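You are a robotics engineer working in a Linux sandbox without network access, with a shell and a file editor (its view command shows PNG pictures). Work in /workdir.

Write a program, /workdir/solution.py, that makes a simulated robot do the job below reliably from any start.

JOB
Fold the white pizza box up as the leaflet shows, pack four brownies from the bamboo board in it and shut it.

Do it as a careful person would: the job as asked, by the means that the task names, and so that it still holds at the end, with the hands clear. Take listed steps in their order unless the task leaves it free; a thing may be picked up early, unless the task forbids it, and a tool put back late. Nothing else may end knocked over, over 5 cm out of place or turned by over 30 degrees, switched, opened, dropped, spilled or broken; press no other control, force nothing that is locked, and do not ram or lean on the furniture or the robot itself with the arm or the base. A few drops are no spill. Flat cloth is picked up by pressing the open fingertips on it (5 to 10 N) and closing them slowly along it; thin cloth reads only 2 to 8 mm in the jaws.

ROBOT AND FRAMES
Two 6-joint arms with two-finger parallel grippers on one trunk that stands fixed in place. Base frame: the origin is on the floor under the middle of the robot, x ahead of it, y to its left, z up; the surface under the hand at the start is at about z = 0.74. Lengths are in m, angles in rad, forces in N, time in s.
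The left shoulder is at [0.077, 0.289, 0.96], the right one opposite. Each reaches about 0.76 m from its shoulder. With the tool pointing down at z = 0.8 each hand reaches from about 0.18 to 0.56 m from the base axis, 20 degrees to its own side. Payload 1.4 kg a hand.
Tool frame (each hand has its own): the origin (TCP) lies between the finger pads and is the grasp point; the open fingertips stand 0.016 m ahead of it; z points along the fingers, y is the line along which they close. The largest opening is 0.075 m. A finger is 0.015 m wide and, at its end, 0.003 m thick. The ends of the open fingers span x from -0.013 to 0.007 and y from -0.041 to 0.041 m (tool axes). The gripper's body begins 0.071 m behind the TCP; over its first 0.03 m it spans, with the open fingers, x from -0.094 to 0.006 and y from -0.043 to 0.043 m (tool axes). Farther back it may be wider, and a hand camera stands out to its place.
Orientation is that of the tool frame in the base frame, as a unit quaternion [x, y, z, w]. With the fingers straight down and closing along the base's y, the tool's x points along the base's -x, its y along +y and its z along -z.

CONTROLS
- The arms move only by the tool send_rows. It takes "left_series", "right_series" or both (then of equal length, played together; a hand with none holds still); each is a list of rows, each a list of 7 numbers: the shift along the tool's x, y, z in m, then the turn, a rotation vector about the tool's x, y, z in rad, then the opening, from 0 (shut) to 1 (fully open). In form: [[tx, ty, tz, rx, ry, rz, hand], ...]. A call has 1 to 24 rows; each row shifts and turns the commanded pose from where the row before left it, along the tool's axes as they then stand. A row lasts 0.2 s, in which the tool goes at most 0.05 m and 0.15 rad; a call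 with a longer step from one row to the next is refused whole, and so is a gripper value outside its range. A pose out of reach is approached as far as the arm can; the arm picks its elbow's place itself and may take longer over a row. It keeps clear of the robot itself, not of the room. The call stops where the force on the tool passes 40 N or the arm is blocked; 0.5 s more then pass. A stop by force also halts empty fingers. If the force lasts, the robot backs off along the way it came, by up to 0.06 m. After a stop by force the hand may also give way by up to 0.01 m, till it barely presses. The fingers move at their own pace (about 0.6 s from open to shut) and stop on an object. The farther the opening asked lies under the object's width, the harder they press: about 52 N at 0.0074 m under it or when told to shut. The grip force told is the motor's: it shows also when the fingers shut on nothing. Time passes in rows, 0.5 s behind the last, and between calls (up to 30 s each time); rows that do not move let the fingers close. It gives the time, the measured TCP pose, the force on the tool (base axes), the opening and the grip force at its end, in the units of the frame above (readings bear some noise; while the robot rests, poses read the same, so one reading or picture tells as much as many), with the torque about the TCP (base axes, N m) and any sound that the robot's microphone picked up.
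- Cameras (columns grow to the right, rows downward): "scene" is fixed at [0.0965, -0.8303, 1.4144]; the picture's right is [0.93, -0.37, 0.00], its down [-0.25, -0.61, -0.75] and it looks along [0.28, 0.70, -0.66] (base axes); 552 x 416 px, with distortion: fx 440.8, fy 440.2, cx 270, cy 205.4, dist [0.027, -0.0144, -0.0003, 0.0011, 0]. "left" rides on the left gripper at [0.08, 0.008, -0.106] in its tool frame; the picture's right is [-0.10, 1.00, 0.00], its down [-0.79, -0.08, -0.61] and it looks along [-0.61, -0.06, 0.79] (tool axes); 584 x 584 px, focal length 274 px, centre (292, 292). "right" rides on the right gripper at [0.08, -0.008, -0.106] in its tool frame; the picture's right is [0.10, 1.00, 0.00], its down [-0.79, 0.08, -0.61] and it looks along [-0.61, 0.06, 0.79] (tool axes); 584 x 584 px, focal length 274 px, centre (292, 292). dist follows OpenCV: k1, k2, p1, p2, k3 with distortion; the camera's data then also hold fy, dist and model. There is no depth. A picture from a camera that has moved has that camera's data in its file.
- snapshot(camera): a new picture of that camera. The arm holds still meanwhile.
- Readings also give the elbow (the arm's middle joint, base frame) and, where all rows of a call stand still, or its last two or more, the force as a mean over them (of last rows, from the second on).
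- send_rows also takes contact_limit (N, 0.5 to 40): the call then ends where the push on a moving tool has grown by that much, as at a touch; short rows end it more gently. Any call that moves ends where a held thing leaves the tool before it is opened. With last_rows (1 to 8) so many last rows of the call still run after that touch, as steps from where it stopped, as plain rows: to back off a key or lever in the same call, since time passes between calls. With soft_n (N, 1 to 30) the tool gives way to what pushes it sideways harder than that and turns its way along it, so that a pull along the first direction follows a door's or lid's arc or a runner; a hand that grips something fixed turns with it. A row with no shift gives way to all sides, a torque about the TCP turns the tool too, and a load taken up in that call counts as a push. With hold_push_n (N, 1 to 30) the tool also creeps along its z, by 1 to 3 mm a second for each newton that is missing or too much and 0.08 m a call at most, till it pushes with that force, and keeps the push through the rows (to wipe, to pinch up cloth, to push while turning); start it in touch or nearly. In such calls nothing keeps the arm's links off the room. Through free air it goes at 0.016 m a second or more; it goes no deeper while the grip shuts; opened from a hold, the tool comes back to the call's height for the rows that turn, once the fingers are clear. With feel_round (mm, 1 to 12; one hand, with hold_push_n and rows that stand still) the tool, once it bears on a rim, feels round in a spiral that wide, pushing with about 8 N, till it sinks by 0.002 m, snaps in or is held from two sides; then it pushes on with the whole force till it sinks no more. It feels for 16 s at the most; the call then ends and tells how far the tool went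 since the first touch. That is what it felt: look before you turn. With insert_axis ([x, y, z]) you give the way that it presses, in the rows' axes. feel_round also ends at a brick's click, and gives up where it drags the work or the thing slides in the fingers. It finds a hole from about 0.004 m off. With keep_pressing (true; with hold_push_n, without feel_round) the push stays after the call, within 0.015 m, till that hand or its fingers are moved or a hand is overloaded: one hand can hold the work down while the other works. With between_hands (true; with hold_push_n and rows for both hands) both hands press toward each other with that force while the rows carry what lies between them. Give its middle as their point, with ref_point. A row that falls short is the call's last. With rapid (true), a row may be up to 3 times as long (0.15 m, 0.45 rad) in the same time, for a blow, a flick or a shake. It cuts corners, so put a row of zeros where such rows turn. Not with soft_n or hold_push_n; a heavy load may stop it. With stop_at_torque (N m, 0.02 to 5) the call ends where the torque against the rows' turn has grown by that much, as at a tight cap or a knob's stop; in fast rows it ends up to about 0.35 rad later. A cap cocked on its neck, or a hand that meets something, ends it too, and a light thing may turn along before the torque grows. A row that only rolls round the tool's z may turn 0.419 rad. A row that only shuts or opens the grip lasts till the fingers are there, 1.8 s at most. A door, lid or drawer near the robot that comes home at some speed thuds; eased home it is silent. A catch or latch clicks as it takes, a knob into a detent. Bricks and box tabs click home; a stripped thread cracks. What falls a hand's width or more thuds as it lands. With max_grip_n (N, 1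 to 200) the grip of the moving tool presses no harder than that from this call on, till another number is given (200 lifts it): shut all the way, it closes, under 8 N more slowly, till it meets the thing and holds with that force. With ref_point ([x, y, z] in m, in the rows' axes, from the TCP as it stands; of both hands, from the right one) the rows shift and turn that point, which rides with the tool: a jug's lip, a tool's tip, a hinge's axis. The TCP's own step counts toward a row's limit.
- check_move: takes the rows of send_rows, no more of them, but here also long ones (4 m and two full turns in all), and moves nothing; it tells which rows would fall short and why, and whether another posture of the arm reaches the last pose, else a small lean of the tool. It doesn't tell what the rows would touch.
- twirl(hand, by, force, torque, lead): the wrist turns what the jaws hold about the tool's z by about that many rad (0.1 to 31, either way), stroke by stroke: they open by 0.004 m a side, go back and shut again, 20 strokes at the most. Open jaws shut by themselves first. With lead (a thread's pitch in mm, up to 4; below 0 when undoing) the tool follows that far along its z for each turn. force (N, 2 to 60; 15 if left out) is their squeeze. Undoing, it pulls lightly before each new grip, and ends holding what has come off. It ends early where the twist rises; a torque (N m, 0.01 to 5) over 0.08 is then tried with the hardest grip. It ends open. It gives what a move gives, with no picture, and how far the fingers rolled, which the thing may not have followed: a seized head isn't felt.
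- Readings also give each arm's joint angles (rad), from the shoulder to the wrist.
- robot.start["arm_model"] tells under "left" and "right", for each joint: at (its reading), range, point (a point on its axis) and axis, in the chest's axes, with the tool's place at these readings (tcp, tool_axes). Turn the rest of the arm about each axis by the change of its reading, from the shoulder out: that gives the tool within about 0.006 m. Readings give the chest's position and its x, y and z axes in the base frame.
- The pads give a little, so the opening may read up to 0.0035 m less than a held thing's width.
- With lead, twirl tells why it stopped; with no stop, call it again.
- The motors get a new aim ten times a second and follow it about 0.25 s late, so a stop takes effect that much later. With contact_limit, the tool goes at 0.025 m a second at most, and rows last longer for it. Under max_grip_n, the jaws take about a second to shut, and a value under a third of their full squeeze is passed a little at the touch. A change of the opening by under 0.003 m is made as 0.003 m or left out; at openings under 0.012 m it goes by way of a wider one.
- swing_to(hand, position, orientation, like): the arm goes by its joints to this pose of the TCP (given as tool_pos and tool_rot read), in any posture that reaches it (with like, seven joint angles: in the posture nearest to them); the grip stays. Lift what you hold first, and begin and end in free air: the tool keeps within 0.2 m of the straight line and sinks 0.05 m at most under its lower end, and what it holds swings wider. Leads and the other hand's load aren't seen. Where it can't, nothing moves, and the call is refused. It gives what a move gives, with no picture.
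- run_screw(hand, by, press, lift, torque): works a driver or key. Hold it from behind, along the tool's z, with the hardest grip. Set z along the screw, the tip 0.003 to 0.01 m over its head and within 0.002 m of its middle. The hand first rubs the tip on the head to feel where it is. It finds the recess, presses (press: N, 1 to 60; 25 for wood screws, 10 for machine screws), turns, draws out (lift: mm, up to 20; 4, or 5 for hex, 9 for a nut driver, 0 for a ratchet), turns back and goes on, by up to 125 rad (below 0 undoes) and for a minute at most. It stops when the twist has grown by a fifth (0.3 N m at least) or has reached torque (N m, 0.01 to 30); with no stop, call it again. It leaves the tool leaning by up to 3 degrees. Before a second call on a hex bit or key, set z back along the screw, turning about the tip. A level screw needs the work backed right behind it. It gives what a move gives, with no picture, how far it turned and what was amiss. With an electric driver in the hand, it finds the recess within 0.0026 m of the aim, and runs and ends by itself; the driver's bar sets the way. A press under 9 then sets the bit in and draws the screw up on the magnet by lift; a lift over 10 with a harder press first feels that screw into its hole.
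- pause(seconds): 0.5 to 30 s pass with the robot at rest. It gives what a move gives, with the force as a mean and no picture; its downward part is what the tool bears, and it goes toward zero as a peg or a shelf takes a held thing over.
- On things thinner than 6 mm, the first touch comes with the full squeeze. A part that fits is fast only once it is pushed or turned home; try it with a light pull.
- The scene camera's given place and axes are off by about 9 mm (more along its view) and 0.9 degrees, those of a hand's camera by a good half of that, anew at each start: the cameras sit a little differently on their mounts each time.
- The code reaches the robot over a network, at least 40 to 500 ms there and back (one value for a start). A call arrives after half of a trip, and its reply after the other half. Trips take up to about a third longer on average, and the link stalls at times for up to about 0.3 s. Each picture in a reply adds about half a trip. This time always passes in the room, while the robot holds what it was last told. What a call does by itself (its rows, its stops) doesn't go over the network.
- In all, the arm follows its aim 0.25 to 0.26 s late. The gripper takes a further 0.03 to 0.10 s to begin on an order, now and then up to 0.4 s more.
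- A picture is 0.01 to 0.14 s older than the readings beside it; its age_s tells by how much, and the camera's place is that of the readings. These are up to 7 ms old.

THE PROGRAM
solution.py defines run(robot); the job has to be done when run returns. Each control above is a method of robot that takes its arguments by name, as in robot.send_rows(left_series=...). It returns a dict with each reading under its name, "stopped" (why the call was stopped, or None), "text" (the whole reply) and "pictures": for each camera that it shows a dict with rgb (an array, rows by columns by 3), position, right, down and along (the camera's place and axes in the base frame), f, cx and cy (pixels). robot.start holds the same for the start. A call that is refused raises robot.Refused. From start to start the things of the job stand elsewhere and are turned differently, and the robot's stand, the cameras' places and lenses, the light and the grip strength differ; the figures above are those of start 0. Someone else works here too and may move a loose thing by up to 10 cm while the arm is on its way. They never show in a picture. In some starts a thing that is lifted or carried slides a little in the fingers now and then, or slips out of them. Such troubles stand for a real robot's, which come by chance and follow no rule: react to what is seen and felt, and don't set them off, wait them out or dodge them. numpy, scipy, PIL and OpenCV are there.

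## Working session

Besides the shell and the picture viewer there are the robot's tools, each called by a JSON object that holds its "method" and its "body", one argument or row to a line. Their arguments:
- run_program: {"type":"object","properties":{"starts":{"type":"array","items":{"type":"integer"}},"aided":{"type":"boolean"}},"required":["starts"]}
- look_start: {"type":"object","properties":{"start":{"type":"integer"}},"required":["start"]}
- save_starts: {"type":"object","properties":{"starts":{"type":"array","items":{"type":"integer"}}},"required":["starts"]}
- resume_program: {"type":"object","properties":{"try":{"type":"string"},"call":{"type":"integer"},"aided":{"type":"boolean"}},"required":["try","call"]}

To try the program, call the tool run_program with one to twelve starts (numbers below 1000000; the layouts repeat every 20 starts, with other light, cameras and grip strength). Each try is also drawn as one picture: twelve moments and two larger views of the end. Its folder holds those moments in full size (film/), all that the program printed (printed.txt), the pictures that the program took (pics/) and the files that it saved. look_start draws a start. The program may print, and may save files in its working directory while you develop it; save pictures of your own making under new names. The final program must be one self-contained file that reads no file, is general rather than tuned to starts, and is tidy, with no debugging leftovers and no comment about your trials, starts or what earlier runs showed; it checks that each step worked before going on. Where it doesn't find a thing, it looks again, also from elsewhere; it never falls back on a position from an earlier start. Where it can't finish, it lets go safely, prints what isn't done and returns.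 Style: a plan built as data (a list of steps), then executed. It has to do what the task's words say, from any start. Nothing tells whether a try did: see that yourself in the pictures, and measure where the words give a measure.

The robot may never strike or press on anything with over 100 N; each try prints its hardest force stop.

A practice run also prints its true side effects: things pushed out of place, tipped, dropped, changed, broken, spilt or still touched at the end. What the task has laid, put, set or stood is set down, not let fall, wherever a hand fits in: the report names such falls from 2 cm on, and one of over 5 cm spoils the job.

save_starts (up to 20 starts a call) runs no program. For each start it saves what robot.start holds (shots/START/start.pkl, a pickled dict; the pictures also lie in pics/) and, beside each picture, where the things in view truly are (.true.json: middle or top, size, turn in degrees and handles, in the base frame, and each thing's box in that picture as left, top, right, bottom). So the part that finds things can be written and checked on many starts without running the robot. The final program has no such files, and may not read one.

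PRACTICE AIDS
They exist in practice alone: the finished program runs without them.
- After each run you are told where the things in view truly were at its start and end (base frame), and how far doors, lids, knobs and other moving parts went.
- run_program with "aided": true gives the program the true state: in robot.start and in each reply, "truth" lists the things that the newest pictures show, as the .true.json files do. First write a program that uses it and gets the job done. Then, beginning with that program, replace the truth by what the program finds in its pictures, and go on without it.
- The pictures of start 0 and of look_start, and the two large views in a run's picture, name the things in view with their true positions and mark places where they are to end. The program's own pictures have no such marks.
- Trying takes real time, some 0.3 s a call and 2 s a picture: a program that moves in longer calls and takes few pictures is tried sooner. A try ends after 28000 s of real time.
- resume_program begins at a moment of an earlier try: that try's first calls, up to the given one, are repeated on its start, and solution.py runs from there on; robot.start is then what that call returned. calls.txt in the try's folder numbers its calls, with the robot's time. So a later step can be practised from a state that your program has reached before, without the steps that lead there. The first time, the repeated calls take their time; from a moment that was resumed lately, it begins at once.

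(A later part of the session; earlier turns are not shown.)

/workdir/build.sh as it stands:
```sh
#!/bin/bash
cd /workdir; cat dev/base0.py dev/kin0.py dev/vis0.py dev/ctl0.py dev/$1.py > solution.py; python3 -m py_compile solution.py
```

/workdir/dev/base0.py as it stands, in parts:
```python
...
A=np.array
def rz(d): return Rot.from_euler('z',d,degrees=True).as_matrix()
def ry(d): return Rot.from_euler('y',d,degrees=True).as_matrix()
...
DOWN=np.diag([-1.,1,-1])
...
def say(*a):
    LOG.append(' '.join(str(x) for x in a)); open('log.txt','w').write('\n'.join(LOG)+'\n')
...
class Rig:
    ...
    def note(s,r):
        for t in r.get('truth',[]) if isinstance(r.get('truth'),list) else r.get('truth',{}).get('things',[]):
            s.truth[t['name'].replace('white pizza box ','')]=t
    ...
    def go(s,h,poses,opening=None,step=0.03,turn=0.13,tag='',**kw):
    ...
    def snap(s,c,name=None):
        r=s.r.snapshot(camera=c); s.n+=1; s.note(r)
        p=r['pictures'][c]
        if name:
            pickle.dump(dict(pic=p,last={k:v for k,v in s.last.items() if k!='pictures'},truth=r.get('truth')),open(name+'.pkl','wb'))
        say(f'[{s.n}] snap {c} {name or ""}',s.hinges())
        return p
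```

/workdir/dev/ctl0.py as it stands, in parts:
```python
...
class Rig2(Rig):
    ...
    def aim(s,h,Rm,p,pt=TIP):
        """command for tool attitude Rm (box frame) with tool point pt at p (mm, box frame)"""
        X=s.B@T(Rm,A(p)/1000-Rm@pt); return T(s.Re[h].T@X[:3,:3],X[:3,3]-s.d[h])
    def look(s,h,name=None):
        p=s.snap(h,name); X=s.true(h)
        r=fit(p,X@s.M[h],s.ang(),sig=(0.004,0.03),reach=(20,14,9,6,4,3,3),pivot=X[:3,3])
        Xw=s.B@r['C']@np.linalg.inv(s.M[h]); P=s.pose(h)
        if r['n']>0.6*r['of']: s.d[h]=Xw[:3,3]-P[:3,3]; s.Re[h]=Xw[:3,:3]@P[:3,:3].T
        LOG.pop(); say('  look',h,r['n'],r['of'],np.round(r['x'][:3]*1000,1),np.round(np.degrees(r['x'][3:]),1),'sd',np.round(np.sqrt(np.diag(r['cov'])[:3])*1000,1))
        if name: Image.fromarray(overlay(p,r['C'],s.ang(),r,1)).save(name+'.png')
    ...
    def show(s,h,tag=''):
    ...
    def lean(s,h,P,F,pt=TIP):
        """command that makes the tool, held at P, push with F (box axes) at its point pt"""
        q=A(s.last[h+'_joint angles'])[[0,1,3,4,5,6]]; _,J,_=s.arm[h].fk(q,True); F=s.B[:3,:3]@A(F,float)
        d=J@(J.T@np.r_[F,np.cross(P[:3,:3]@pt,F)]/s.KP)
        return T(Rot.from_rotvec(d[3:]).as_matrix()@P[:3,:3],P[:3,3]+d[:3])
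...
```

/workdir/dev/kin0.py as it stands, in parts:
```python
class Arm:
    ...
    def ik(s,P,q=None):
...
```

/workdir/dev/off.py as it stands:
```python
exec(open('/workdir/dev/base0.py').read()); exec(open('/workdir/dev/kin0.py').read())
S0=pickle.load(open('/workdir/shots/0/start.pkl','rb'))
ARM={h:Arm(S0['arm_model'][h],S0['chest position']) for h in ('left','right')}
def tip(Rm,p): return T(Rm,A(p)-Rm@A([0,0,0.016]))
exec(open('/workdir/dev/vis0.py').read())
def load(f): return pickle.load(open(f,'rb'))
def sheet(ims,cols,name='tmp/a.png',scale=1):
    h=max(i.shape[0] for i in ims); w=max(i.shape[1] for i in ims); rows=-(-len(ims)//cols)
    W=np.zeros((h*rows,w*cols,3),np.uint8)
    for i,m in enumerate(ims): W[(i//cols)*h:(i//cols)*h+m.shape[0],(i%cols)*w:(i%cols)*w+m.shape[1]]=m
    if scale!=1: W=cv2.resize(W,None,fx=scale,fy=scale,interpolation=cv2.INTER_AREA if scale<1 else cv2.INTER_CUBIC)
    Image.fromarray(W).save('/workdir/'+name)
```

View /workdir/tmp/leaf2.png

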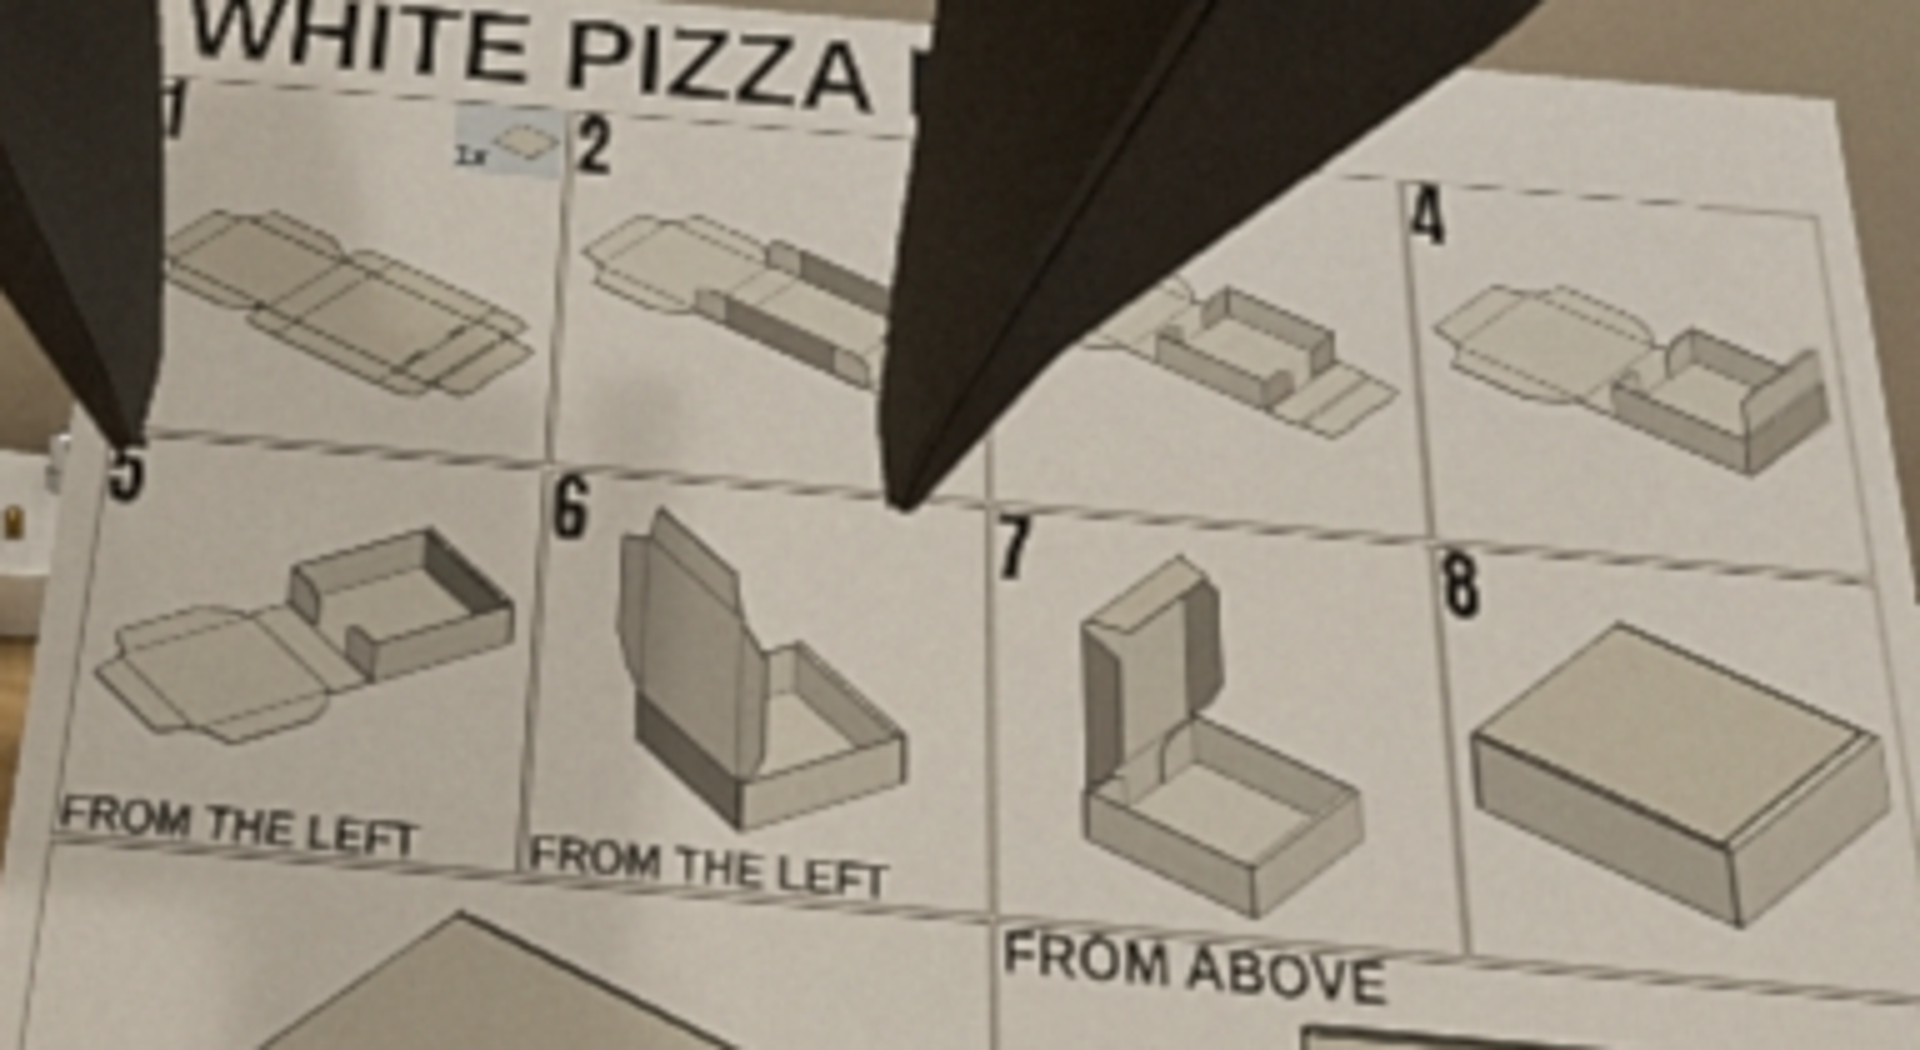

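```bash
cd /workdir; cat runs/008_start0/log.txt | cut -c1-160 | head -60; cat dev/e6.py; python3 -c "
import pickle
s=pickle.load(open('shots/0/start.pkl','rb')); print(s['arm_model']['right']); print(s['text'])"
```

```text
[1]  r (-78.7,-438.9,10.2) e(-0,-2,0) F(-1,2,1) w0 |  box[397, -187, 741] 178.0 0 
[2]  r (-79.8,-438.0,0.2) e(-1,-1,6) F(-2,1,8) w0 |  
[3]  r (-80.5,-438.2,0.3) e(-2,-1,6) F(1,1,11) w0 |  
[4]  r (-80.5,-438.1,0.3) e(-2,-1,6) F(1,-0,10) w0 |  
[5]  r (-80.4,-438.2,0.2) e(-2,-1,6) F(-1,1,9) w0 |  
[6]  r (-80.4,-438.3,0.2) e(-2,-1,6) F(-0,1,10) w0 |  
[7]  r (-81.0,-438.1,0.1) e(-2,-1,6) F(-1,2,11) w0 |  
[8]  r (-80.9,-438.3,0.3) e(-2,-1,6) F(-1,2,9) w0 |  
[9]  r (-81.0,-438.1,0.4) e(-2,-1,6) F(1,1,8) w0 |  
[10]  r (-81.0,-438.1,0.3) e(-2,-1,6) F(0,1,9) w0 |  
[11]  r (-80.8,-437.9,0.6) e(-2,-1,7) F(2,1,8) w0 |  
[12]  r (-80.8,-437.9,0.5) e(-2,-1,6) F(0,1,9) w0 |  
[13]  r (-80.8,-438.1,0.5) e(-2,-1,6) F(1,0,12) w0 |  
[14]  r (-80.8,-438.1,0.4) e(-2,-1,6) F(1,-1,10) w0 |  
[15]  r (-80.8,-438.0,0.5) e(-2,-1,6) F(-1,2,9) w0 |  
[16]  r (-80.8,-438.1,0.5) e(-2,-1,6) F(-1,2,10) w0 |  
[17]  r (-80.8,-437.9,0.9) e(-2,-2,7) F(-0,2,8) w0 |  
[18]  r (-80.7,-438.0,0.9) e(-2,-2,7) F(0,1,8) w0 |  
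[19]  r (-80.6,-438.2,0.6) e(-2,-1,7) F(2,-1,10) w0 |  
[20]  r (-80.8,-438.0,0.3) e(-2,-1,6) F(2,-1,11) w0 |  
[21]  r (-81.2,-438.4,0.1) e(-2,-1,6) F(2,-0,11) w0 |  
[22]  r (-81.2,-438.3,-0.2) e(-2,-1,6) F(1,-0,11) w0 |  
[23]  r (-81.2,-438.6,-0.3) e(-3,-0,6) F(1,0,11) w0 |  
[24]  r (-81.2,-438.5,-0.4) e(-3,-0,5) F(1,1,11) w0 |  
[25]  r (-81.1,-438.1,-0.1) e(-2,-1,6) F(-0,2,8) w0 |  
[26]  r (-81.1,-438.3,0.0) e(-2,-1,6) F(-0,2,9) w0 |  
[27]  r (-81.0,-438.0,0.1) e(-2,-1,6) F(-1,1,11) w0 |  
[28]  r (-80.7,-438.0,0.3) e(-1,-1,6) F(-1,1,10) w0 |  
[29]  r (-81.2,-438.2,0.8) e(-1,-1,7) F(-1,2,11) w0 |  
[30]  r (-81.1,-438.3,0.8) e(-1,-1,7) F(-0,1,10) w0 |  
[31]  r (-81.0,-438.2,-0.1) e(-2,-1,6) F(1,3,10) w0 |  
[32]  r (-81.1,-438.3,0.0) e(-2,-1,6) F(1,1,10) w0 |  
[33]  r (-80.7,-438.2,0.0) e(-3,-1,6) F(3,0,12) w0 |  
[34]  r (-80.9,-438.1,0.0) e(-3,-1,6) F(2,0,11) w0 |  
[35]  r (-80.6,-438.3,0.3) e(-3,-1,6) F(2,-1,12) w0 |  
[36]  r (-80.7,-438.2,0.3) e(-3,-1,6) F(2,0,12) w0 |  
[37]  r (-80.7,-438.2,0.3) e(-2,-1,6) F(-2,2,8) w0 |  
[38]  r (-80.6,-438.2,0.4) e(-2,-1,6) F(-1,2,9) w0 |  
[39]  r (-79.7,-437.5,44.0) e(-1,-0,0) F(0,0,-1) w0 |  
[40]  r (-107.7,-418.8,10.4) e(2,-0,0) F(-0,-1,1) w0 |  
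[41]  r (-109.1,-419.4,-1.7) e(0,-1,4) F(-1,4,13) w0 |  
[42]  r (-109.0,-419.0,-1.8) e(1,-0,4) F(-1,3,14) w0 |  
[43]  r (-109.0,-419.3,-1.7) e(0,-1,4) F(-0,3,15) w0 |  
[44]  r (-108.4,-418.7,-1.6) e(1,-0,4) F(-3,3,15) w0 |  
[45]  r (-108.4,-418.7,-1.6) e(1,-0,4) F(-1,3,14) w0 |  
[46]  r (-109.0,-418.8,-1.5) e(1,-0,4) F(-1,1,12) w0 |  
[47]  r (-109.0,-418.8,-1.5) e(1,-0,4) F(-1,2,12) w0 |  
[48]  r (-109.4,-418.7,-1.4) e(0,-0,5) F(-2,2,12) w0 |  
[49]  r (-109.3,-418.8,-1.4) e(0,-0,5) F(-2,2,12) w0 |  
[50]  r (-109.4,-418.6,-1.4) e(0,0,5) F(-2,3,12) w0 |  
[51]  r (-109.5,-418.6,-1.3) e(0,0,5) F(-2,2,12) w0 |  
[52]  r (-108.9,-419.0,-1.3) e(1,-0,5) F(1,1,13) w0 |  
[53]  r (-109.0,-418.9,-1.4) e(1,-0,5) F(0,1,12) w0 |  
[54]  r (-109.1,-418.8,-1.4) e(1,-1,5) F(-0,2,11) w0 |  
[55]  r (-109.1,-418.8,-1.4) e(1,-1,5) F(-1,2,11) w0 |  
[56]  r (-109.2,-418.7,-1.1) e(0,-1,5) F(0,3,12) w0 |  
[57]  r (-109.2,-418.7,-1.1) e(0,-1,5) F(-1,2,12) w0 |  
[58]  r (-109.3,-419.2,-1.3) e(0,-0,5) F(1,0,13) w0 |  
[59]  r (-109.3,-419.0,-1.4) e(0,-0,5) F(-0,1,13) w0 |  
[60]  r (-109.4,-419.4,-1.4) e(0,-0,5) F(-0,3,16) w0 |  
def run(robot):
    g=Rig2(robot); g.quiet=True
    for RR,p in [(rz(60)@DOWN,[0.27,-0.60,0.74])]:
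        g.go('right',[tip(RR,A(p)+[0,0,.1]),tip(RR,A(p)+[0,0,.01])],opening=0)
        g.go('right',tip(RR,A(p)+[0,0,-.009]),step=0.004)
        c=g.cmd['right'].copy()
        for ax in ([1,0,0],[0,1,0]):
            for sg in (1,2,3,1,-1,-2,-3,-1,0):
                P=c.copy(); P[:3,3]+=A(ax)*sg*0.005
                g.go('right',P)
        g.shift('right',[0,0,0.08])
    g.go('right',[g.aim('right',DOWN,[-20,-40,100]),g.aim('right',DOWN,[-20,-40,15])]); g.go('right',g.aim('right',DOWN,[-20,-40,-6]),step=0.005)
    g.snap('scene'); h='left'
    for name,tilt,op in [('open',15,0.5),('shut',0,0)]:
        say('==',name,tilt)
        RR=rx(-tilt)@DOWN
        g.pt=A([0,op*0.0375,0.016]); m=0 if op else 2
        at=lambda p: g.aim(h,RR,A(p)+[0,m,0],g.pt)
        g.quiet=True
        g.go(h,[at([-108,152,60]),at([-108,152,8])],opening=op)
        g.look(h,f'{name}{tilt}'); g.snap('scene'); g.quiet=False
        g.go(h,at([-108,151,2]),step=0.004)
        g.settle(h,at([-108,151,1.0]))
        g.shift(h,g.B[:3,:3]@[0,-0.014,0.012*np.tan(np.radians(tilt))],step=0.004)
        for dz in (4,5,8,8): g.shift(h,g.B[:3,:3]@[0,-0.001,dz/1000],step=0.004)
        if abs(g.truth['right front ear']['now'])>8:
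            for a in (45,60,75,90,110,130):
                g.go(h,at([-108,88+45*np.cos(np.radians(a)),45*np.sin(np.radians(a))]),step=0.006)
                if a==60: g.snap(h,'ear60'); g.snap('scene')
            g.shift(h,[0,0,0.05]); g.last=robot.pause(seconds=20); g.note(g.last); g.show(h); break
        g.go(h,[at([-108,160,22]),at([-108,160,50])])
    g.snap('right')
{'at': [0.35465, 0.34278, 0.0, 1.53013, 1.26746, 1.56818, 0.35273], 'range': [[-2.58309, 3.01942], [-1.53589, 2.05949], [0.0, 0.0], [0.03491, 3.05433], [-1.53589, 1.53589], [0.03491, 3.10669], [-2.05949, 2.05949]], 'point': [[0.06, -0.3, -0.0409], [0.0787, -0.293, 0.0], [0.0787, -0.293, 0.0], [0.162, -0.2622, 0.2486], [0.3981, -0.1748, 0.233], [0.4352, -0.1611, 0.159], [0.3981, -0.1747, 0.1237]], 'axis': [[0.0, 0.0, 1.0], [-0.3473, 0.9378, 0.0], [0.0, 0.0, 0.0], [-0.3473, 0.9378, 0.0], [-0.3473, 0.9378, 0.0], [-0.9378, -0.3473, -0.0011], [0.0001, 0.0029, -1.0]], 'slides': [False, False, False, False, False, False, False], 'tcp': [0.3542, -0.1744, -0.0073], 'tool_axes': [[-1.0, -0.002, -0.0001], [-0.002, 1.0, 0.0029], [0.0001, 0.0029, -1.0]]}
time: 0.0
left_tool_pos: [0.3133, 0.1156, 0.953]
left_tool_rot: [0.001, 1.0, -0.003, 0.0]
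left_ft_force: [-0.2, 0.0, -1.3]
left_torque: [-0.01, 0.04, 0.0]
left_width: 0.0749
left_grip_force: 0.0
left_joint angles: [0.553, 0.298, 0.0, 1.588, 1.253, 1.567, 0.552]
left_elbow: [0.1432, 0.249, 1.2119]
right_tool_pos: [0.3542, -0.1743, 0.9527]
right_tool_rot: [-0.001, 1.0, 0.002, 0.0]
right_ft_force: [-0.6, -0.2, 0.0]
right_torque: [0.01, 0.02, -0.04]
right_width: 0.0749
right_grip_force: 0.1
right_joint angles: [0.354, 0.342, 0.0, 1.531, 1.267, 1.567, 0.353]
right_elbow: [0.162, -0.2619, 1.2089]
chest position: [-0.0, -0.0, 0.9599]
chest axes: [[1.0, 0.0, 0.0], [0.0, 1.0, 0.0], [0.0, 0.0, 1.0]]
```

```bash
cd /workdir; cat > tmp/r1.py <<'E'
exec(open('/workdir/dev/off.py').read())
for h in ('right',):
  for name,sg,x in (('far',1,0.485),('near',-1,0.31)):
    for y in (-0.19,):
      for yaw in (90,-90):
        out=[]
        for t in (-10,0,15,30,45,55):
            RR=ry(-sg*t)@rz(yaw)@DOWN
            q,m=ARM[h].ik(tip(RR,[x,y,0.745])); k=np.minimum(q-ARM[h].rng[:,0],ARM[h].rng[:,1]-q).argmin()
            out.append(f'{t}:{np.degrees(m):.0f}(j{k+1})')
        print(h,name,yaw,out)
E
python3 tmp/r1.py
```

```text
right far 90 ['-10:21(j4)', '0:40(j4)', '15:49(j6)', '30:50(j6)', '45:43(j3)', '55:34(j4)']
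right far -90 ['-10:20(j6)', '0:19(j6)', '15:18(j6)', '30:18(j6)', '45:19(j6)', '55:20(j6)']
right near 90 ['-10:36(j3)', '0:46(j3)', '15:44(j4)', '30:25(j4)', '45:5(j4)', '55:-9(j4)']
right near -90 ['-10:11(j6)', '0:13(j6)', '15:16(j6)', '30:18(j6)', '45:9(j4)', '55:-4(j4)']
```

```bash
cd /workdir; cat > dev/e8.py <<'E'
def run(robot):
    g=Rig2(robot); h='right'; L=48.5; d=23
    for sg,N,t0 in [(-1,10,-1.7),(1,14,-1.7)]:
        say('==',sg,N); key='left side' if sg>0 else 'right side'; v=-10
        Rt=lambda t: ry(-sg*t)@rz(90)@DOWN
        ys=-np.sign((Rt(0)@[0,1,0])[0])*sg
        inner=lambda w: A([0.003,ys*w/2000,0.016])
        at=lambda t,w,dz=0: g.aim(h,Rt(t),[sg*(86.5-d),v,2.8+dz],inner(w))
        g.quiet=True; g.pt=inner(75)
        g.go(h,[at(t0,75,90),at(t0,75,10)],opening=1,max_grip_n=200)
        g.look(h,f'a{sg}'); g.snap('scene'); g.quiet=False
        g.go(h,at(t0,75,3)); 
        g.go(h,g.lean(h,at(t0,75),[0,0,-18],g.pt),step=0.004)
        g.go(h,g.cmd[h],opening=0,max_grip_n=N)
        for t in (2,5,10,20,30,42):
            r=np.radians(t); w=d*np.cos(r)+np.sqrt(L*L-(d*np.sin(r))**2); g.pt=inner(w)
            g.go(h,g.lean(h,at(t,w),[0,0,-18],g.pt),turn=0.05)
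            if abs(g.truth[key]['now'])<0.3*t-0.7: break
        g.snap(h,f'b{sg}')
        g.go(h,g.cmd[h],opening=1)
        g.go(h,at(t,75,5)); g.go(h,at(0,75,80))
        g.snap('scene')
E
./build.sh e8
```

```text
(no output)
```

{"method": "run_program", "body": {
  "starts": [0],
  "aided": true
}}

```text
start 0: the program ran to its end; ended at 46 s after 33 calls; force stops 0; side effects: none; picture: runs/011_start0/film.png
truly, at the start (base frame, m): white pizza box middle [0.397, -0.187, 0.741], turned 178.0 degrees; brownie middle [0.341, 0.063, 0.762], turned -86.0 degrees; white pizza box inside top [0.397, -0.188, 0.743], turned 178.0 degrees; brownie middle [0.426, 0.071, 0.762], turned -81.0 degrees; brownie middle [0.417, 0.157, 0.762], turned -88.0 degrees; brownie middle [0.333, 0.148, 0.762], turned -79.0 degrees; bamboo board middle [0.38, 0.11, 0.746], turned -83.0 degrees; white pizza box right side middle [0.286, -0.182, 0.741], turned to 0.0 degrees (shut 90.0, open 0.0); white pizza box front wall middle [0.402, -0.071, 0.741], turned to -0.0 degrees (shut 90.0, open 0.0); white pizza box right front ear middle [0.291, -0.065, 0.741], turned to -0.0 degrees (shut 90.0, open 0.0); white pizza box back wall middle [0.392, -0.302, 0.741], turned to -0.0 degrees (shut 90.0, open 0.0); white pizza box wall top middle [0.403, -0.044, 0.741], turned to -0.0 degrees (shut 90.0, open 0.0); white pizza box right back ear middle [0.282, -0.297, 0.741], turned to 0.0 degrees (shut 90.0, open 0.0); white pizza box left side middle [0.507, -0.191, 0.741], turned to 0.0 degrees (shut 90.0, open 0.0); white pizza box inner wall middle [0.404, -0.017, 0.741], turned to 0.0 degrees (shut 90.0, open 0.0); white pizza box left front ear middle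 [0.512, -0.074, 0.741], turned to -0.0 degrees (shut 90.0, open 0.0)
truly, at the end (base frame, m): white pizza box middle [0.384, -0.187, 0.742], turned 179.0 degrees; brownie middle [0.341, 0.063, 0.762], turned -86.0 degrees; white pizza box inside top [0.384, -0.189, 0.743], turned 179.0 degrees; brownie middle [0.426, 0.071, 0.762], turned -81.0 degrees; brownie middle [0.417, 0.157, 0.762], turned -88.0 degrees; brownie middle [0.333, 0.148, 0.762], turned -79.0 degrees; white pizza box left side middle [0.495, -0.189, 0.746], turned to 9.6 degrees (shut 90.0, open 0.0); white pizza box left back ear middle [0.493, -0.304, 0.745], turned to 0.0 degrees (shut 90.0, open 0.0); white pizza box left front ear middle [0.497, -0.071, 0.746], turned to 0.0 degrees (shut 90.0, open 0.0); white pizza box back wall middle [0.383, -0.303, 0.741], turned to -0.0 degrees (shut 90.0, open 0.0); white pizza box front wall middle [0.386, -0.071, 0.742], turned to 0.0 degrees (shut 90.0, open 0.0); white pizza box wall top middle [0.387, -0.044, 0.742], turned to -0.0 degrees (shut 90.0, open 0.0); pizza box leaflet middle [0.709, -0.201, 0.873], turned -85.0 degrees; bamboo board middle [0.38, 0.11, 0.746], turned -83.0 degrees; white pizza box inner wall middle [0.387, -0.017, 0.742], turned to -0.0 degrees (shut 90.0, open 0.0); white pizza box right side middle [0.274, -0.185, 0.744], turned to 6.2 degrees (shut 90.0, open 0.0)
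truly, parts that move: white pizza box right side turns from 90 (shut) to 0 (open) degrees: 0 at the start, 0 to 16.8 on the way, 6.2 at the end; white pizza box front wall turns from 90 (shut) to 0 (open) degrees: -0 at the start, -0 to -0 on the way, 0 at the end; white pizza box right front ear turns from 90 (shut) to 0 (open) degrees: -0 at the start, -0 to -0 on the way, 0 at the end; white pizza box back wall turns from 90 (shut) to 0 (open) degrees: -0 at the start, -0 to -0 on the way, -0 at the end; white pizza box wall top turns from 90 (shut) to 0 (open) degrees: -0 at the start, -0 to -0 on the way, -0 at the end; white pizza box right back ear turns from 90 (shut) to 0 (open) degrees: 0 at the start, 0 to 0 on the way, 0 at the end; white pizza box left side turns from 90 (shut) to 0 (open) degrees: 0 at the start, 0 to 18.5 on the way, 9.6 at the end; white pizza box inner wall turns from 90 (shut) to 0 (open) degrees: 0 at the start, 0 to 0 on the way, -0 at the end
```

```bash
cd /workdir; ./lg
```

```text
== -1 10
  look right 203 206 [ 2.9  2.2 -0.1] [-0.2 -1.8  2.2] sd [0.2 0.7 0.7]
[3] snap scene   box[397, -187, 741] 178.0 0
[4]  r (-64.1,-9.4,6.2) e(-1,0,0) F(1,1,-1) w75 |  box[397, -187, 741] 178.0 0 
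[5]  r (-71.5,-11.0,-0.0) e(10,-4,7) F(-3,4,26) w75 |  
[6]  r (-66.9,-10.5,0.5) e(14,-4,7) F(-2,2,23) w65 |  box[396, -186, 741] 178.0 0 
[7]  r (-70.0,-11.2,0.3) e(10,-5,7) F(-4,2,24) w65 | rs=6 
[8]  r (-68.4,-10.3,1.2) e(7,-5,7) F(-2,2,23) w64 | rs=10 
[9]  r (-69.3,-10.9,1.5) e(4,-6,8) F(-1,3,26) w64 | rs=17 
[10]  r (-64.2,-9.8,0.4) e(2,-6,7) F(3,1,20) w46 | rs=6 box[394, -186, 741] 178.0 0 
[11]  r (-60.1,-8.2,-2.3) e(-4,-6,8) F(4,0,11) w26 | rs=6 box[391, -186, 741] 178.0 0 
[12] snap right b-1 rs=6 box[390, -186, 742] 178.0 0
[13]  r (-80.0,-8.6,8.9) e(-21,-6,21) F(1,2,17) w74 | rs=6 box[389, -185, 741] 178.0 0 
[14]  r (-72.5,-11.9,12.9) e(-5,-2,3) F(3,1,-1) w75 | rs=6 box[390, -187, 742] 178.0 0 
[15]  r (-68.1,-10.1,82.4) e(-1,-0,-0) F(1,0,-1) w75 | rs=6 
[16] snap scene  rs=6 box[390, -187, 742] 178.0 0
== 1 14
  look right 232 254 [ 6.2 -0.9  0.7] [-0.4  0.1 -0.7] sd [0.2 0.9 0.7]
[19] snap scene  rs=6 box[390, -187, 742] 178.0 0
[20]  r (61.1,-11.3,6.1) e(-2,-1,0) F(3,1,0) w75 | rs=6 
[21]  r (61.6,-10.8,0.4) e(-2,-6,16) F(3,2,22) w75 | rs=6 box[390, -187, 741] 178.0 0 
[22]  r (60.6,-11.3,0.4) e(-3,-7,15) F(-1,1,21) w71 | rs=6 
[23]  r (62.1,-11.7,-0.1) e(-1,-7,15) F(2,3,24) w71 | rs=6 ls=6 
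[24]  r (62.0,-11.7,-0.6) e(3,-7,14) F(3,2,22) w70 | rs=6 ls=11 
[25]  r (61.8,-11.7,-1.3) e(7,-6,14) F(1,2,23) w69 | rs=6 ls=18 
[26]  r (56.1,-11.3,-5.0) e(7,-5,10) F(-1,0,15) w46 | rs=6 ls=10 box[393, -186, 741] 178.0 0 
[27]  r (53.0,-8.5,-10.2) e(14,-0,8) F(3,1,4) w26 | rs=6 ls=10 box[396, -186, 741] 178.0 0 
[28]  r (33.8,-10.3,-19.1) e(4,0,3) F(2,0,-1) w0 | rs=6 ls=10 box[386, -187, 741] 179.0 0 
[29] snap right b1 rs=6 ls=10 box[386, -187, 742] 179.0 0
[30]  r (60.0,-10.0,-0.3) e(27,1,24) F(1,-0,10) w74 | rs=6 ls=10 box[385, -187, 741] 179.0 0 
[31]  r (68.7,-8.7,12.9) e(1,1,1) F(1,-1,-2) w75 | rs=6 ls=10 box[384, -187, 742] 179.0 0 
[32]  r (68.8,-10.9,84.2) e(-1,-1,1) F(-3,-1,0) w75 | rs=6 ls=10 
[33] snap scene  rs=6 ls=10 box[384, -187, 742] 179.0 0
```

```bash
cd /workdir; cat > dev/e9.py <<'E'
def run(robot):
    g=Rig2(robot); h='right'; L=48.5; d=22
    for sg,N,t0 in [(1,12,-1.7),(-1,12,-1.7)]:
        say('==',sg,N); key='left side' if sg>0 else 'right side'; v=-10
        Rt=lambda t: ry(-sg*t)@rz(90)@DOWN
        ys=-np.sign((Rt(0)@[0,1,0])[0])*sg
        inner=lambda w: A([0.003,ys*w/2000,0.016])
        at=lambda t,w,dz=0,d=d: g.aim(h,Rt(t),[sg*(86.5-d),v,2.8+dz],inner(w))
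        def press(t,w,F=18,**kw):
            g.pt=inner(w); g.go(h,g.lean(h,at(t,w),[0,0,-F],g.pt),turn=0.06,**kw)
        g.quiet=True; g.pt=inner(75)
        g.go(h,[at(t0,75,90),at(t0,75,10)],opening=1,max_grip_n=200)
        g.look(h,f'a{sg}'); g.snap('scene')
        g.go(h,at(t0,75,3)); g.go(h,at(t0,75,-2)); g.quiet=False
        press(t0,75,step=0.004)
        for top in (7,25,30):
            th=np.radians(g.truth[key]['now']); s=L*np.sin(th)
            g.go(h,g.cmd[h],opening=0,max_grip_n=N)
            for t in ([top] if top<10 else [10,top]):
                r=np.radians(t); w=d*np.cos(r)+np.sqrt(L*L-(s+d*np.sin(r))**2)
                press(t,w)
            if g.last['right_width']<0.035: break
            g.go(h,g.cmd[h],opening=1); press(t0,75)
        else:
            g.go(h,g.cmd[h],opening=0,max_grip_n=N)
        g.snap(h,f'b{sg}')
        g.go(h,g.cmd[h],opening=1); g.go(h,at(0,75,4))
        if g.truth[key]['now']>35:
            g.pt=inner(3)
            g.go(h,at(0,30,4,15),opening=0.4); g.go(h,at(0,3,4,1.4),opening=0,max_grip_n=20)
            g.go(h,g.cmd[h],opening=0.8); g.go(h,g.cmd[h],opening=0)
            for t in (20,40):
                g.go(h,at(t,3,5,1.4+5*np.tan(np.radians(t))),turn=0.08)
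            g.snap('scene')
            g.go(h,at(20,3,6,3),opening=0.8,max_grip_n=200); g.go(h,at(0,3,6,1.4))
        g.go(h,at(0,3,80,1.4))
        g.snap('scene')
    g.last=robot.pause(seconds=30); g.note(g.last); g.show(h)
E
./build.sh e9
```

```text
(no output)
```

{"method": "run_program", "body": {
  "starts": [0],
  "aided": true
}}

```text
start 0: the program ran to its end; ended at 109 s after 45 calls; force stops 2, the hardest at 48 N; side effects: none; picture: runs/012_start0/film.png
truly, at the start (base frame, m): white pizza box middle [0.397, -0.187, 0.741], turned 178.0 degrees; brownie middle [0.341, 0.063, 0.762], turned -86.0 degrees; white pizza box inside top [0.397, -0.188, 0.743], turned 178.0 degrees; brownie middle [0.426, 0.071, 0.762], turned -81.0 degrees; brownie middle [0.417, 0.157, 0.762], turned -88.0 degrees; brownie middle [0.333, 0.148, 0.762], turned -79.0 degrees; bamboo board middle [0.38, 0.11, 0.746], turned -83.0 degrees; white pizza box right side middle [0.286, -0.182, 0.741], turned to 0.0 degrees (shut 90.0, open 0.0); white pizza box front wall middle [0.402, -0.071, 0.741], turned to -0.0 degrees (shut 90.0, open 0.0); white pizza box right front ear middle [0.291, -0.065, 0.741], turned to -0.0 degrees (shut 90.0, open 0.0); white pizza box back wall middle [0.392, -0.302, 0.741], turned to -0.0 degrees (shut 90.0, open 0.0); white pizza box wall top middle [0.403, -0.044, 0.741], turned to -0.0 degrees (shut 90.0, open 0.0); white pizza box right back ear middle [0.282, -0.297, 0.741], turned to 0.0 degrees (shut 90.0, open 0.0); white pizza box left side middle [0.507, -0.191, 0.741], turned to 0.0 degrees (shut 90.0, open 0.0); white pizza box inner wall middle [0.404, -0.017, 0.741], turned to 0.0 degrees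 (shut 90.0, open 0.0); white pizza box left front ear middle [0.512, -0.074, 0.741], turned to -0.0 degrees (shut 90.0, open 0.0)
truly, at the end (base frame, m): white pizza box middle [0.434, -0.188, 0.742], turned 179.0 degrees; brownie middle [0.341, 0.063, 0.762], turned -86.0 degrees; white pizza box inside top [0.434, -0.189, 0.743], turned 179.0 degrees; brownie middle [0.426, 0.071, 0.762], turned -81.0 degrees; brownie middle [0.417, 0.157, 0.762], turned -88.0 degrees; brownie middle [0.333, 0.148, 0.762], turned -79.0 degrees; white pizza box right side middle [0.324, -0.186, 0.747], turned to 12.7 degrees (shut 90.0, open 0.0); white pizza box right back ear middle [0.322, -0.301, 0.747], turned to 0.0 degrees (shut 90.0, open 0.0); white pizza box right front ear middle [0.326, -0.068, 0.747], turned to 0.1 degrees (shut 90.0, open 0.0); white pizza box back wall middle [0.432, -0.303, 0.742], turned to -0.0 degrees (shut 90.0, open 0.0); white pizza box front wall middle [0.436, -0.072, 0.742], turned to 0.9 degrees (shut 90.0, open 0.0); white pizza box wall top middle [0.436, -0.044, 0.742], turned to 0.0 degrees (shut 90.0, open 0.0); bamboo board middle [0.38, 0.11, 0.746], turned -83.0 degrees; white pizza box inner wall middle [0.437, -0.017, 0.743], turned to 0.0 degrees (shut 90.0, open 0.0); white pizza box left side middle [0.545, -0.189, 0.742], turned to 0.1 degrees (shut 90.0, open 0.0); white pizza box right lid wing middle [0.329, -0.415, 0.742], turned to 0.5 degrees (shut 90.0, open 0.0)
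truly, parts that move: white pizza box right side turns from 90 (shut) to 0 (open) degrees: 0 at the start, 0 to 22.5 on the way, 12.7 at the end; white pizza box front wall turns from 90 (shut) to 0 (open) degrees: -0 at the start, -0 to 0.9 on the way, 0.9 at the end; white pizza box right front ear turns from 90 (shut) to 0 (open) degrees: -0 at the start, -0 to 0.1 on the way, 0.1 at the end; white pizza box back wall turns from 90 (shut) to 0 (open) degrees: -0 at the start, -0 to 1.1 on the way, -0 at the end; white pizza box wall top turns from 90 (shut) to 0 (open) degrees: -0 at the start, -0 to -0 on the way, 0 at the end; white pizza box right back ear turns from 90 (shut) to 0 (open) degrees: 0 at the start, 0 to 0 on the way, 0 at the end; white pizza box left side turns from 90 (shut) to 0 (open) degrees: 0 at the start, 0 to 0.5 on the way, 0.1 at the end; white pizza box inner wall turns from 90 (shut) to 0 (open) degrees: 0 at the start, 0 to 0 on the way, 0 at the end
```

```bash
cd /workdir; ./lg
```

```text
== 1 12
  look right 219 241 [2.5 2.7 0.1] [-0.6 -1.6  2.3] sd [0.2 1.  0.7]
[3] snap scene   box[397, -187, 741] 178.0 0
[6]  r (63.6,-9.4,-0.6) e(-1,-5,15) F(3,2,24) w75 |  box[397, -187, 741] 178.0 0 
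[7]  r (60.7,-9.5,-0.4) e(-4,-5,15) F(2,2,24) w69 |  
[8]  r (62.3,-9.7,-1.8) e(-1,-5,14) F(-0,2,25) w67 |  
[9]  r (65.8,-9.8,-1.8) e(2,-5,14) F(-0,2,26) w75 |  
[10]  r (62.3,-9.9,-0.6) e(7,-4,15) F(3,2,22) w75 |  
[11]  r (60.4,-9.9,-0.7) e(5,-4,14) F(2,3,23) w69 | ls=0 
[12]  r (58.9,-9.9,-2.6) e(-4,-5,13) F(-4,3,24) w55 |  box[399, -187, 741] 177.0 0 
[13]  r (55.5,-9.2,-8.7) e(6,-3,7) F(0,0,8) w33 |  box[402, -186, 741] 177.0 0 
[14] snap right b1  box[402, -186, 741] 177.0 0
[15]  r (73.8,-7.1,-1.3) e(22,-1,16) F(0,-0,13) w74 |  
[16]  r (68.9,-10.7,6.7) e(1,-1,0) F(-4,-1,1) w75 |  box[402, -186, 742] 177.0 0 
[17]  r (53.3,-10.1,80.9) e(0,0,-2) F(3,1,0) w75 |  
[18] snap scene   box[402, -186, 742] 177.0 0
== -1 12
  look right 182 204 [-5.3 -0.8  0.3] [ 0.3 -0.2  0.5] sd [0.2 0.9 0.7]
[21] snap scene   box[402, -186, 742] 177.0 0
[24]  r (-68.0,-11.7,-0.2) e(14,-5,7) F(-2,2,26) w75 |  box[402, -186, 741] 177.0 0 
[25]  r (-67.5,-11.9,0.4) e(15,-5,7) F(-2,1,25) w69 |  box[400, -186, 741] 177.0 0 
[26]  r (-70.8,-12.8,0.7) e(9,-6,8) F(-1,2,27) w68 | rs=14 
[27]  r (-73.8,-12.6,1.4) e(7,-6,9) F(-2,3,27) w75 |  
[28]  r (-68.0,-10.9,0.8) e(4,-7,7) F(-6,3,28) w75 |  
[29]  r (-65.9,-10.9,1.0) e(6,-7,7) F(-4,3,24) w69 |  
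[30]  r (-71.8,-12.7,1.4) e(9,-6,8) F(-0,3,26) w68 | rs=18 
[31]  r (-69.1,-11.3,3.9) e(-3,-8,12) F(4,2,20) w58 | rs=12 box[399, -186, 741] 177.0 0 
[32]  r (-75.9,-11.1,7.3) e(-9,-8,16) F(3,2,22) w74 | rs=12 box[398, -186, 741] 178.0 0 
[33]  r (-72.8,-14.1,2.7) e(-15,-11,21) F(-2,2,18) w75 | rs=12 box[398, -187, 741] 178.0 0 ['stopped in row 9 (right hand): the force on the tool passed its limit at 47 N (the readings are from after the stop); th']
[34]  r (-70.9,-14.1,2.4) e(2,-0,-1) F(-1,2,14) w61 | rs=13 
[35]  r (-77.7,-15.5,0.4) e(-3,-10,8) F(-0,2,29) w60 | rs=22 
[36]  r (-75.4,-11.3,4.0) e(-11,-8,12) F(4,-0,18) w49 | rs=17 box[400, -187, 741] 177.0 0 
[37]  r (-85.3,-11.9,10.9) e(-20,-9,20) F(3,2,22) w74 | rs=17 box[399, -187, 741] 178.0 0 
[38]  r (-89.4,-18.8,6.5) e(-29,-15,40) F(-0,2,13) w75 | rs=17 box[397, -188, 741] 178.0 0 ['stopped in row 7 (right hand): the force on the tool passed its limit at 48 N (the readings are from after the stop); th']
[39]  r (-84.6,-15.0,0.6) e(4,3,-6) F(0,0,3) w0 | rs=17 box[390, -187, 742] 178.0 0 
[40] snap right b-1 rs=17 box[390, -187, 742] 178.0 0
[41]  r (-101.9,-19.7,7.4) e(-11,-1,2) F(-2,1,5) w75 | rs=5 fw=1 bw=1 rlw=0 box[398, -193, 747] 178.0 4 
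[42]  r (-67.7,-13.5,4.0) e(-3,-3,-2) F(-1,1,4) w75 | rs=6 fw=1 rlw=0 box[433, -188, 742] 179.0 0 
[43]  r (-45.9,-8.5,78.1) e(3,1,-5) F(1,0,-2) w75 | rs=13 fw=1 rlw=0 box[434, -188, 742] 179.0 0 
[44] snap scene  rs=13 fw=1 rlw=0 box[434, -188, 742] 179.0 0
[44]  r (-45.3,-8.3,78.5) e(3,1,-5) F(0,0,-0) w75 | rs=13 fw=1 rlw=0 
```

```bash
cd /workdir; ls runs/012_start0/film runs/012_start0/pics; cat > tmp/v.py <<'E'
exec(open('/workdir/dev/off.py').read())
import sys
ims=[load(f)['pic']['rgb'] if f.endswith('pkl') else A(Image.open(f).convert('RGB')) for f in sys.argv[2:]]
sheet(ims,int(sys.argv[1]))
E
python3 tmp/v.py 2 runs/012_start0/a1.pkl runs/012_start0/b1.pkl runs/011_start0/b-1.pkl runs/012_start0/b-1.pkl
```

```text
runs/012_start0/film:
00_0s.png
01_4s.png
02_22s.png
03_28s.png
04_29s.png
05_41s.png
06_51s.png
07_63s.png
08_69s.png
09_75s.png
10_109s.png
11_109s.png

runs/012_start0/pics:
000_left.json
000_left.png
000_right.json
000_right.png
000_scene.json
000_scene.png
002_right.json
002_right.png
003_scene.json
003_scene.png
016_right.json
016_right.png
021_scene.json
021_scene.png
023_right.json
023_right.png
024_scene.json
024_scene.png
049_right.json
049_right.png
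053_scene.json
053_scene.png
```

View /workdir/tmp/a.png

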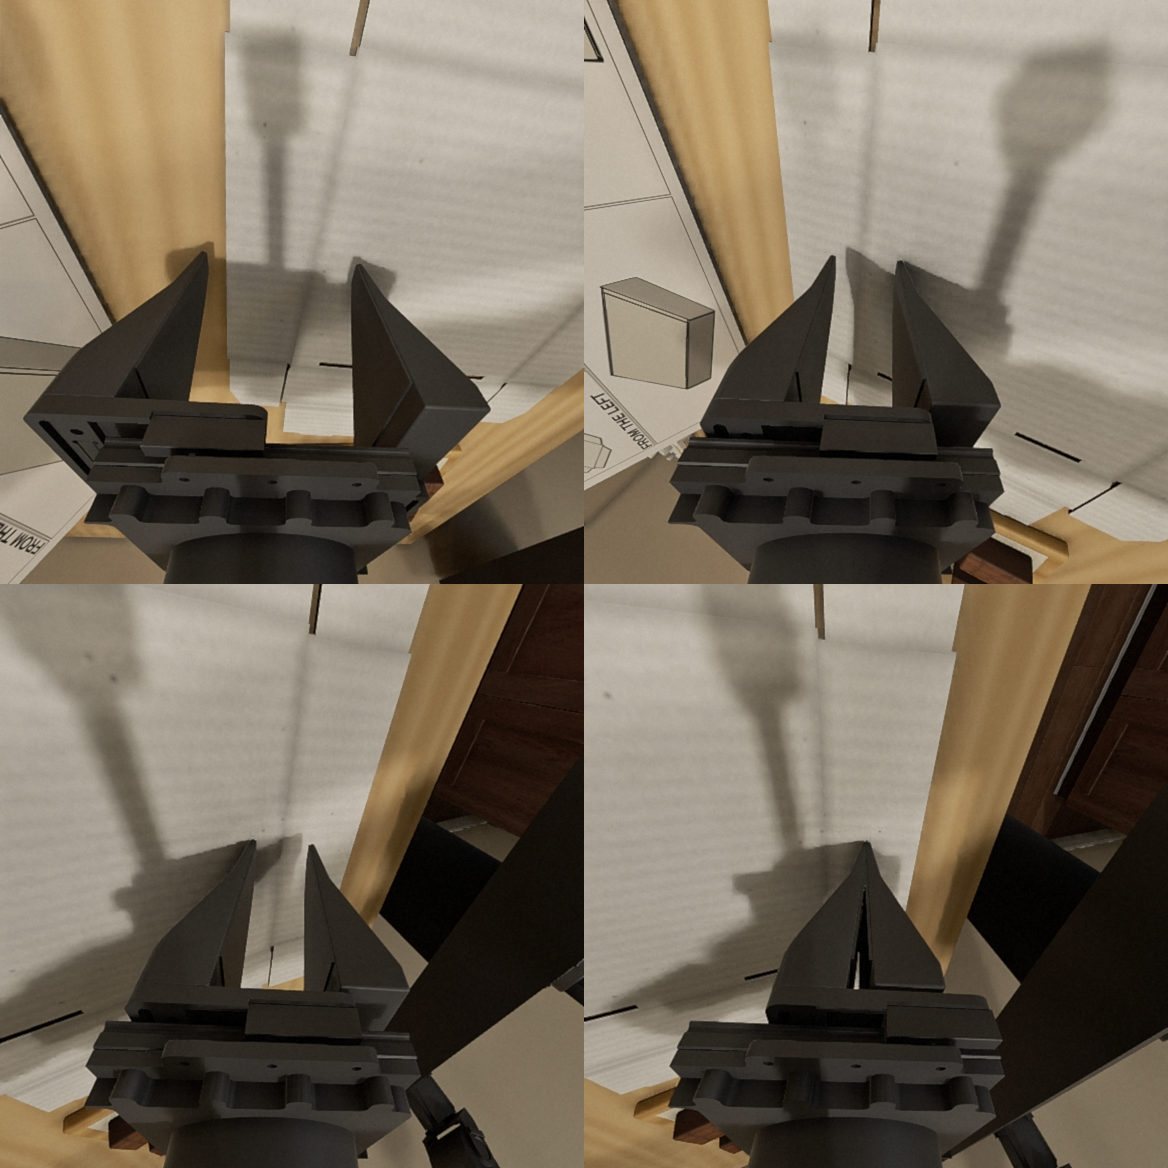

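View /workdir/runs/012_start0/film.png

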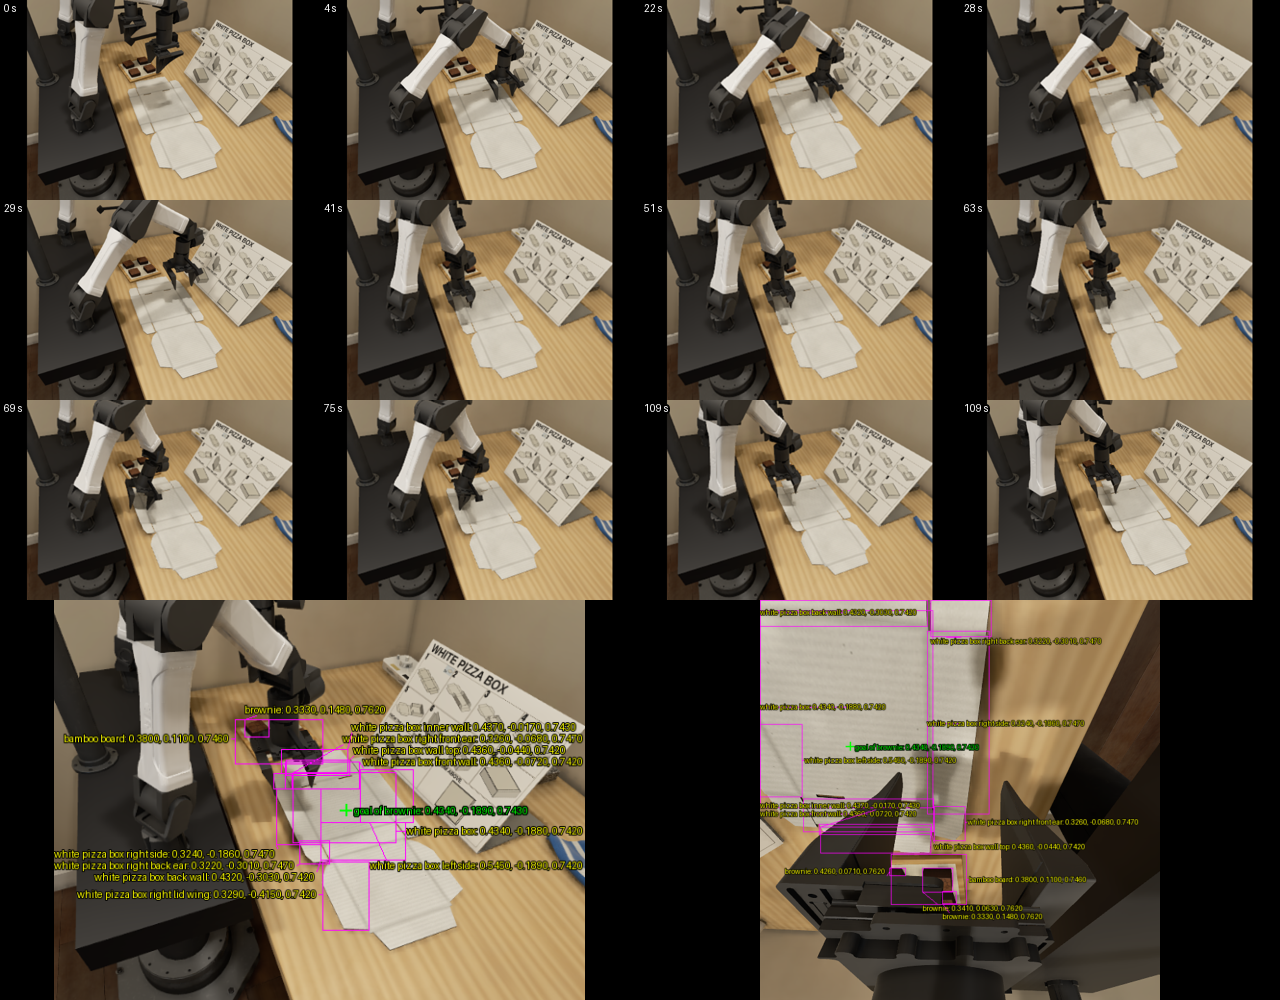

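```bash
cd /workdir; python3 - <<'E'
import pickle
L=pickle.load(open('runs/010_start0/calls.pkl','rb'))
seen=set()
for h,c,r in L:
    for l in r['text'].split('\n'):
        if not l.startswith(('left_','right_','chest','time')) and l[:40] not in seen:
            seen.add(l[:40]); print(h,l[:400])
E
ls ~/.cache 2>/dev/null; python3 -c "import mujoco; print(mujoco.__version__)"
```

```text
right right joints allow a turn about the tool's z of: [1.92, -2.269]
left left joints allow a turn about the tool's z of: [1.92, -2.094]
right right hand out of reach, approached as far as the arm can: row 2 (row 2: the arm would meet the other arm; short by 0.014 m and 0.122 rad)
right the left forearm leant on something, up to 5 N
right stops so far: 1
right stopped in row 4 (left hand): the arm was blocked (forearm on the other arm); the commanded pose is now the measured one
3.10.0
```

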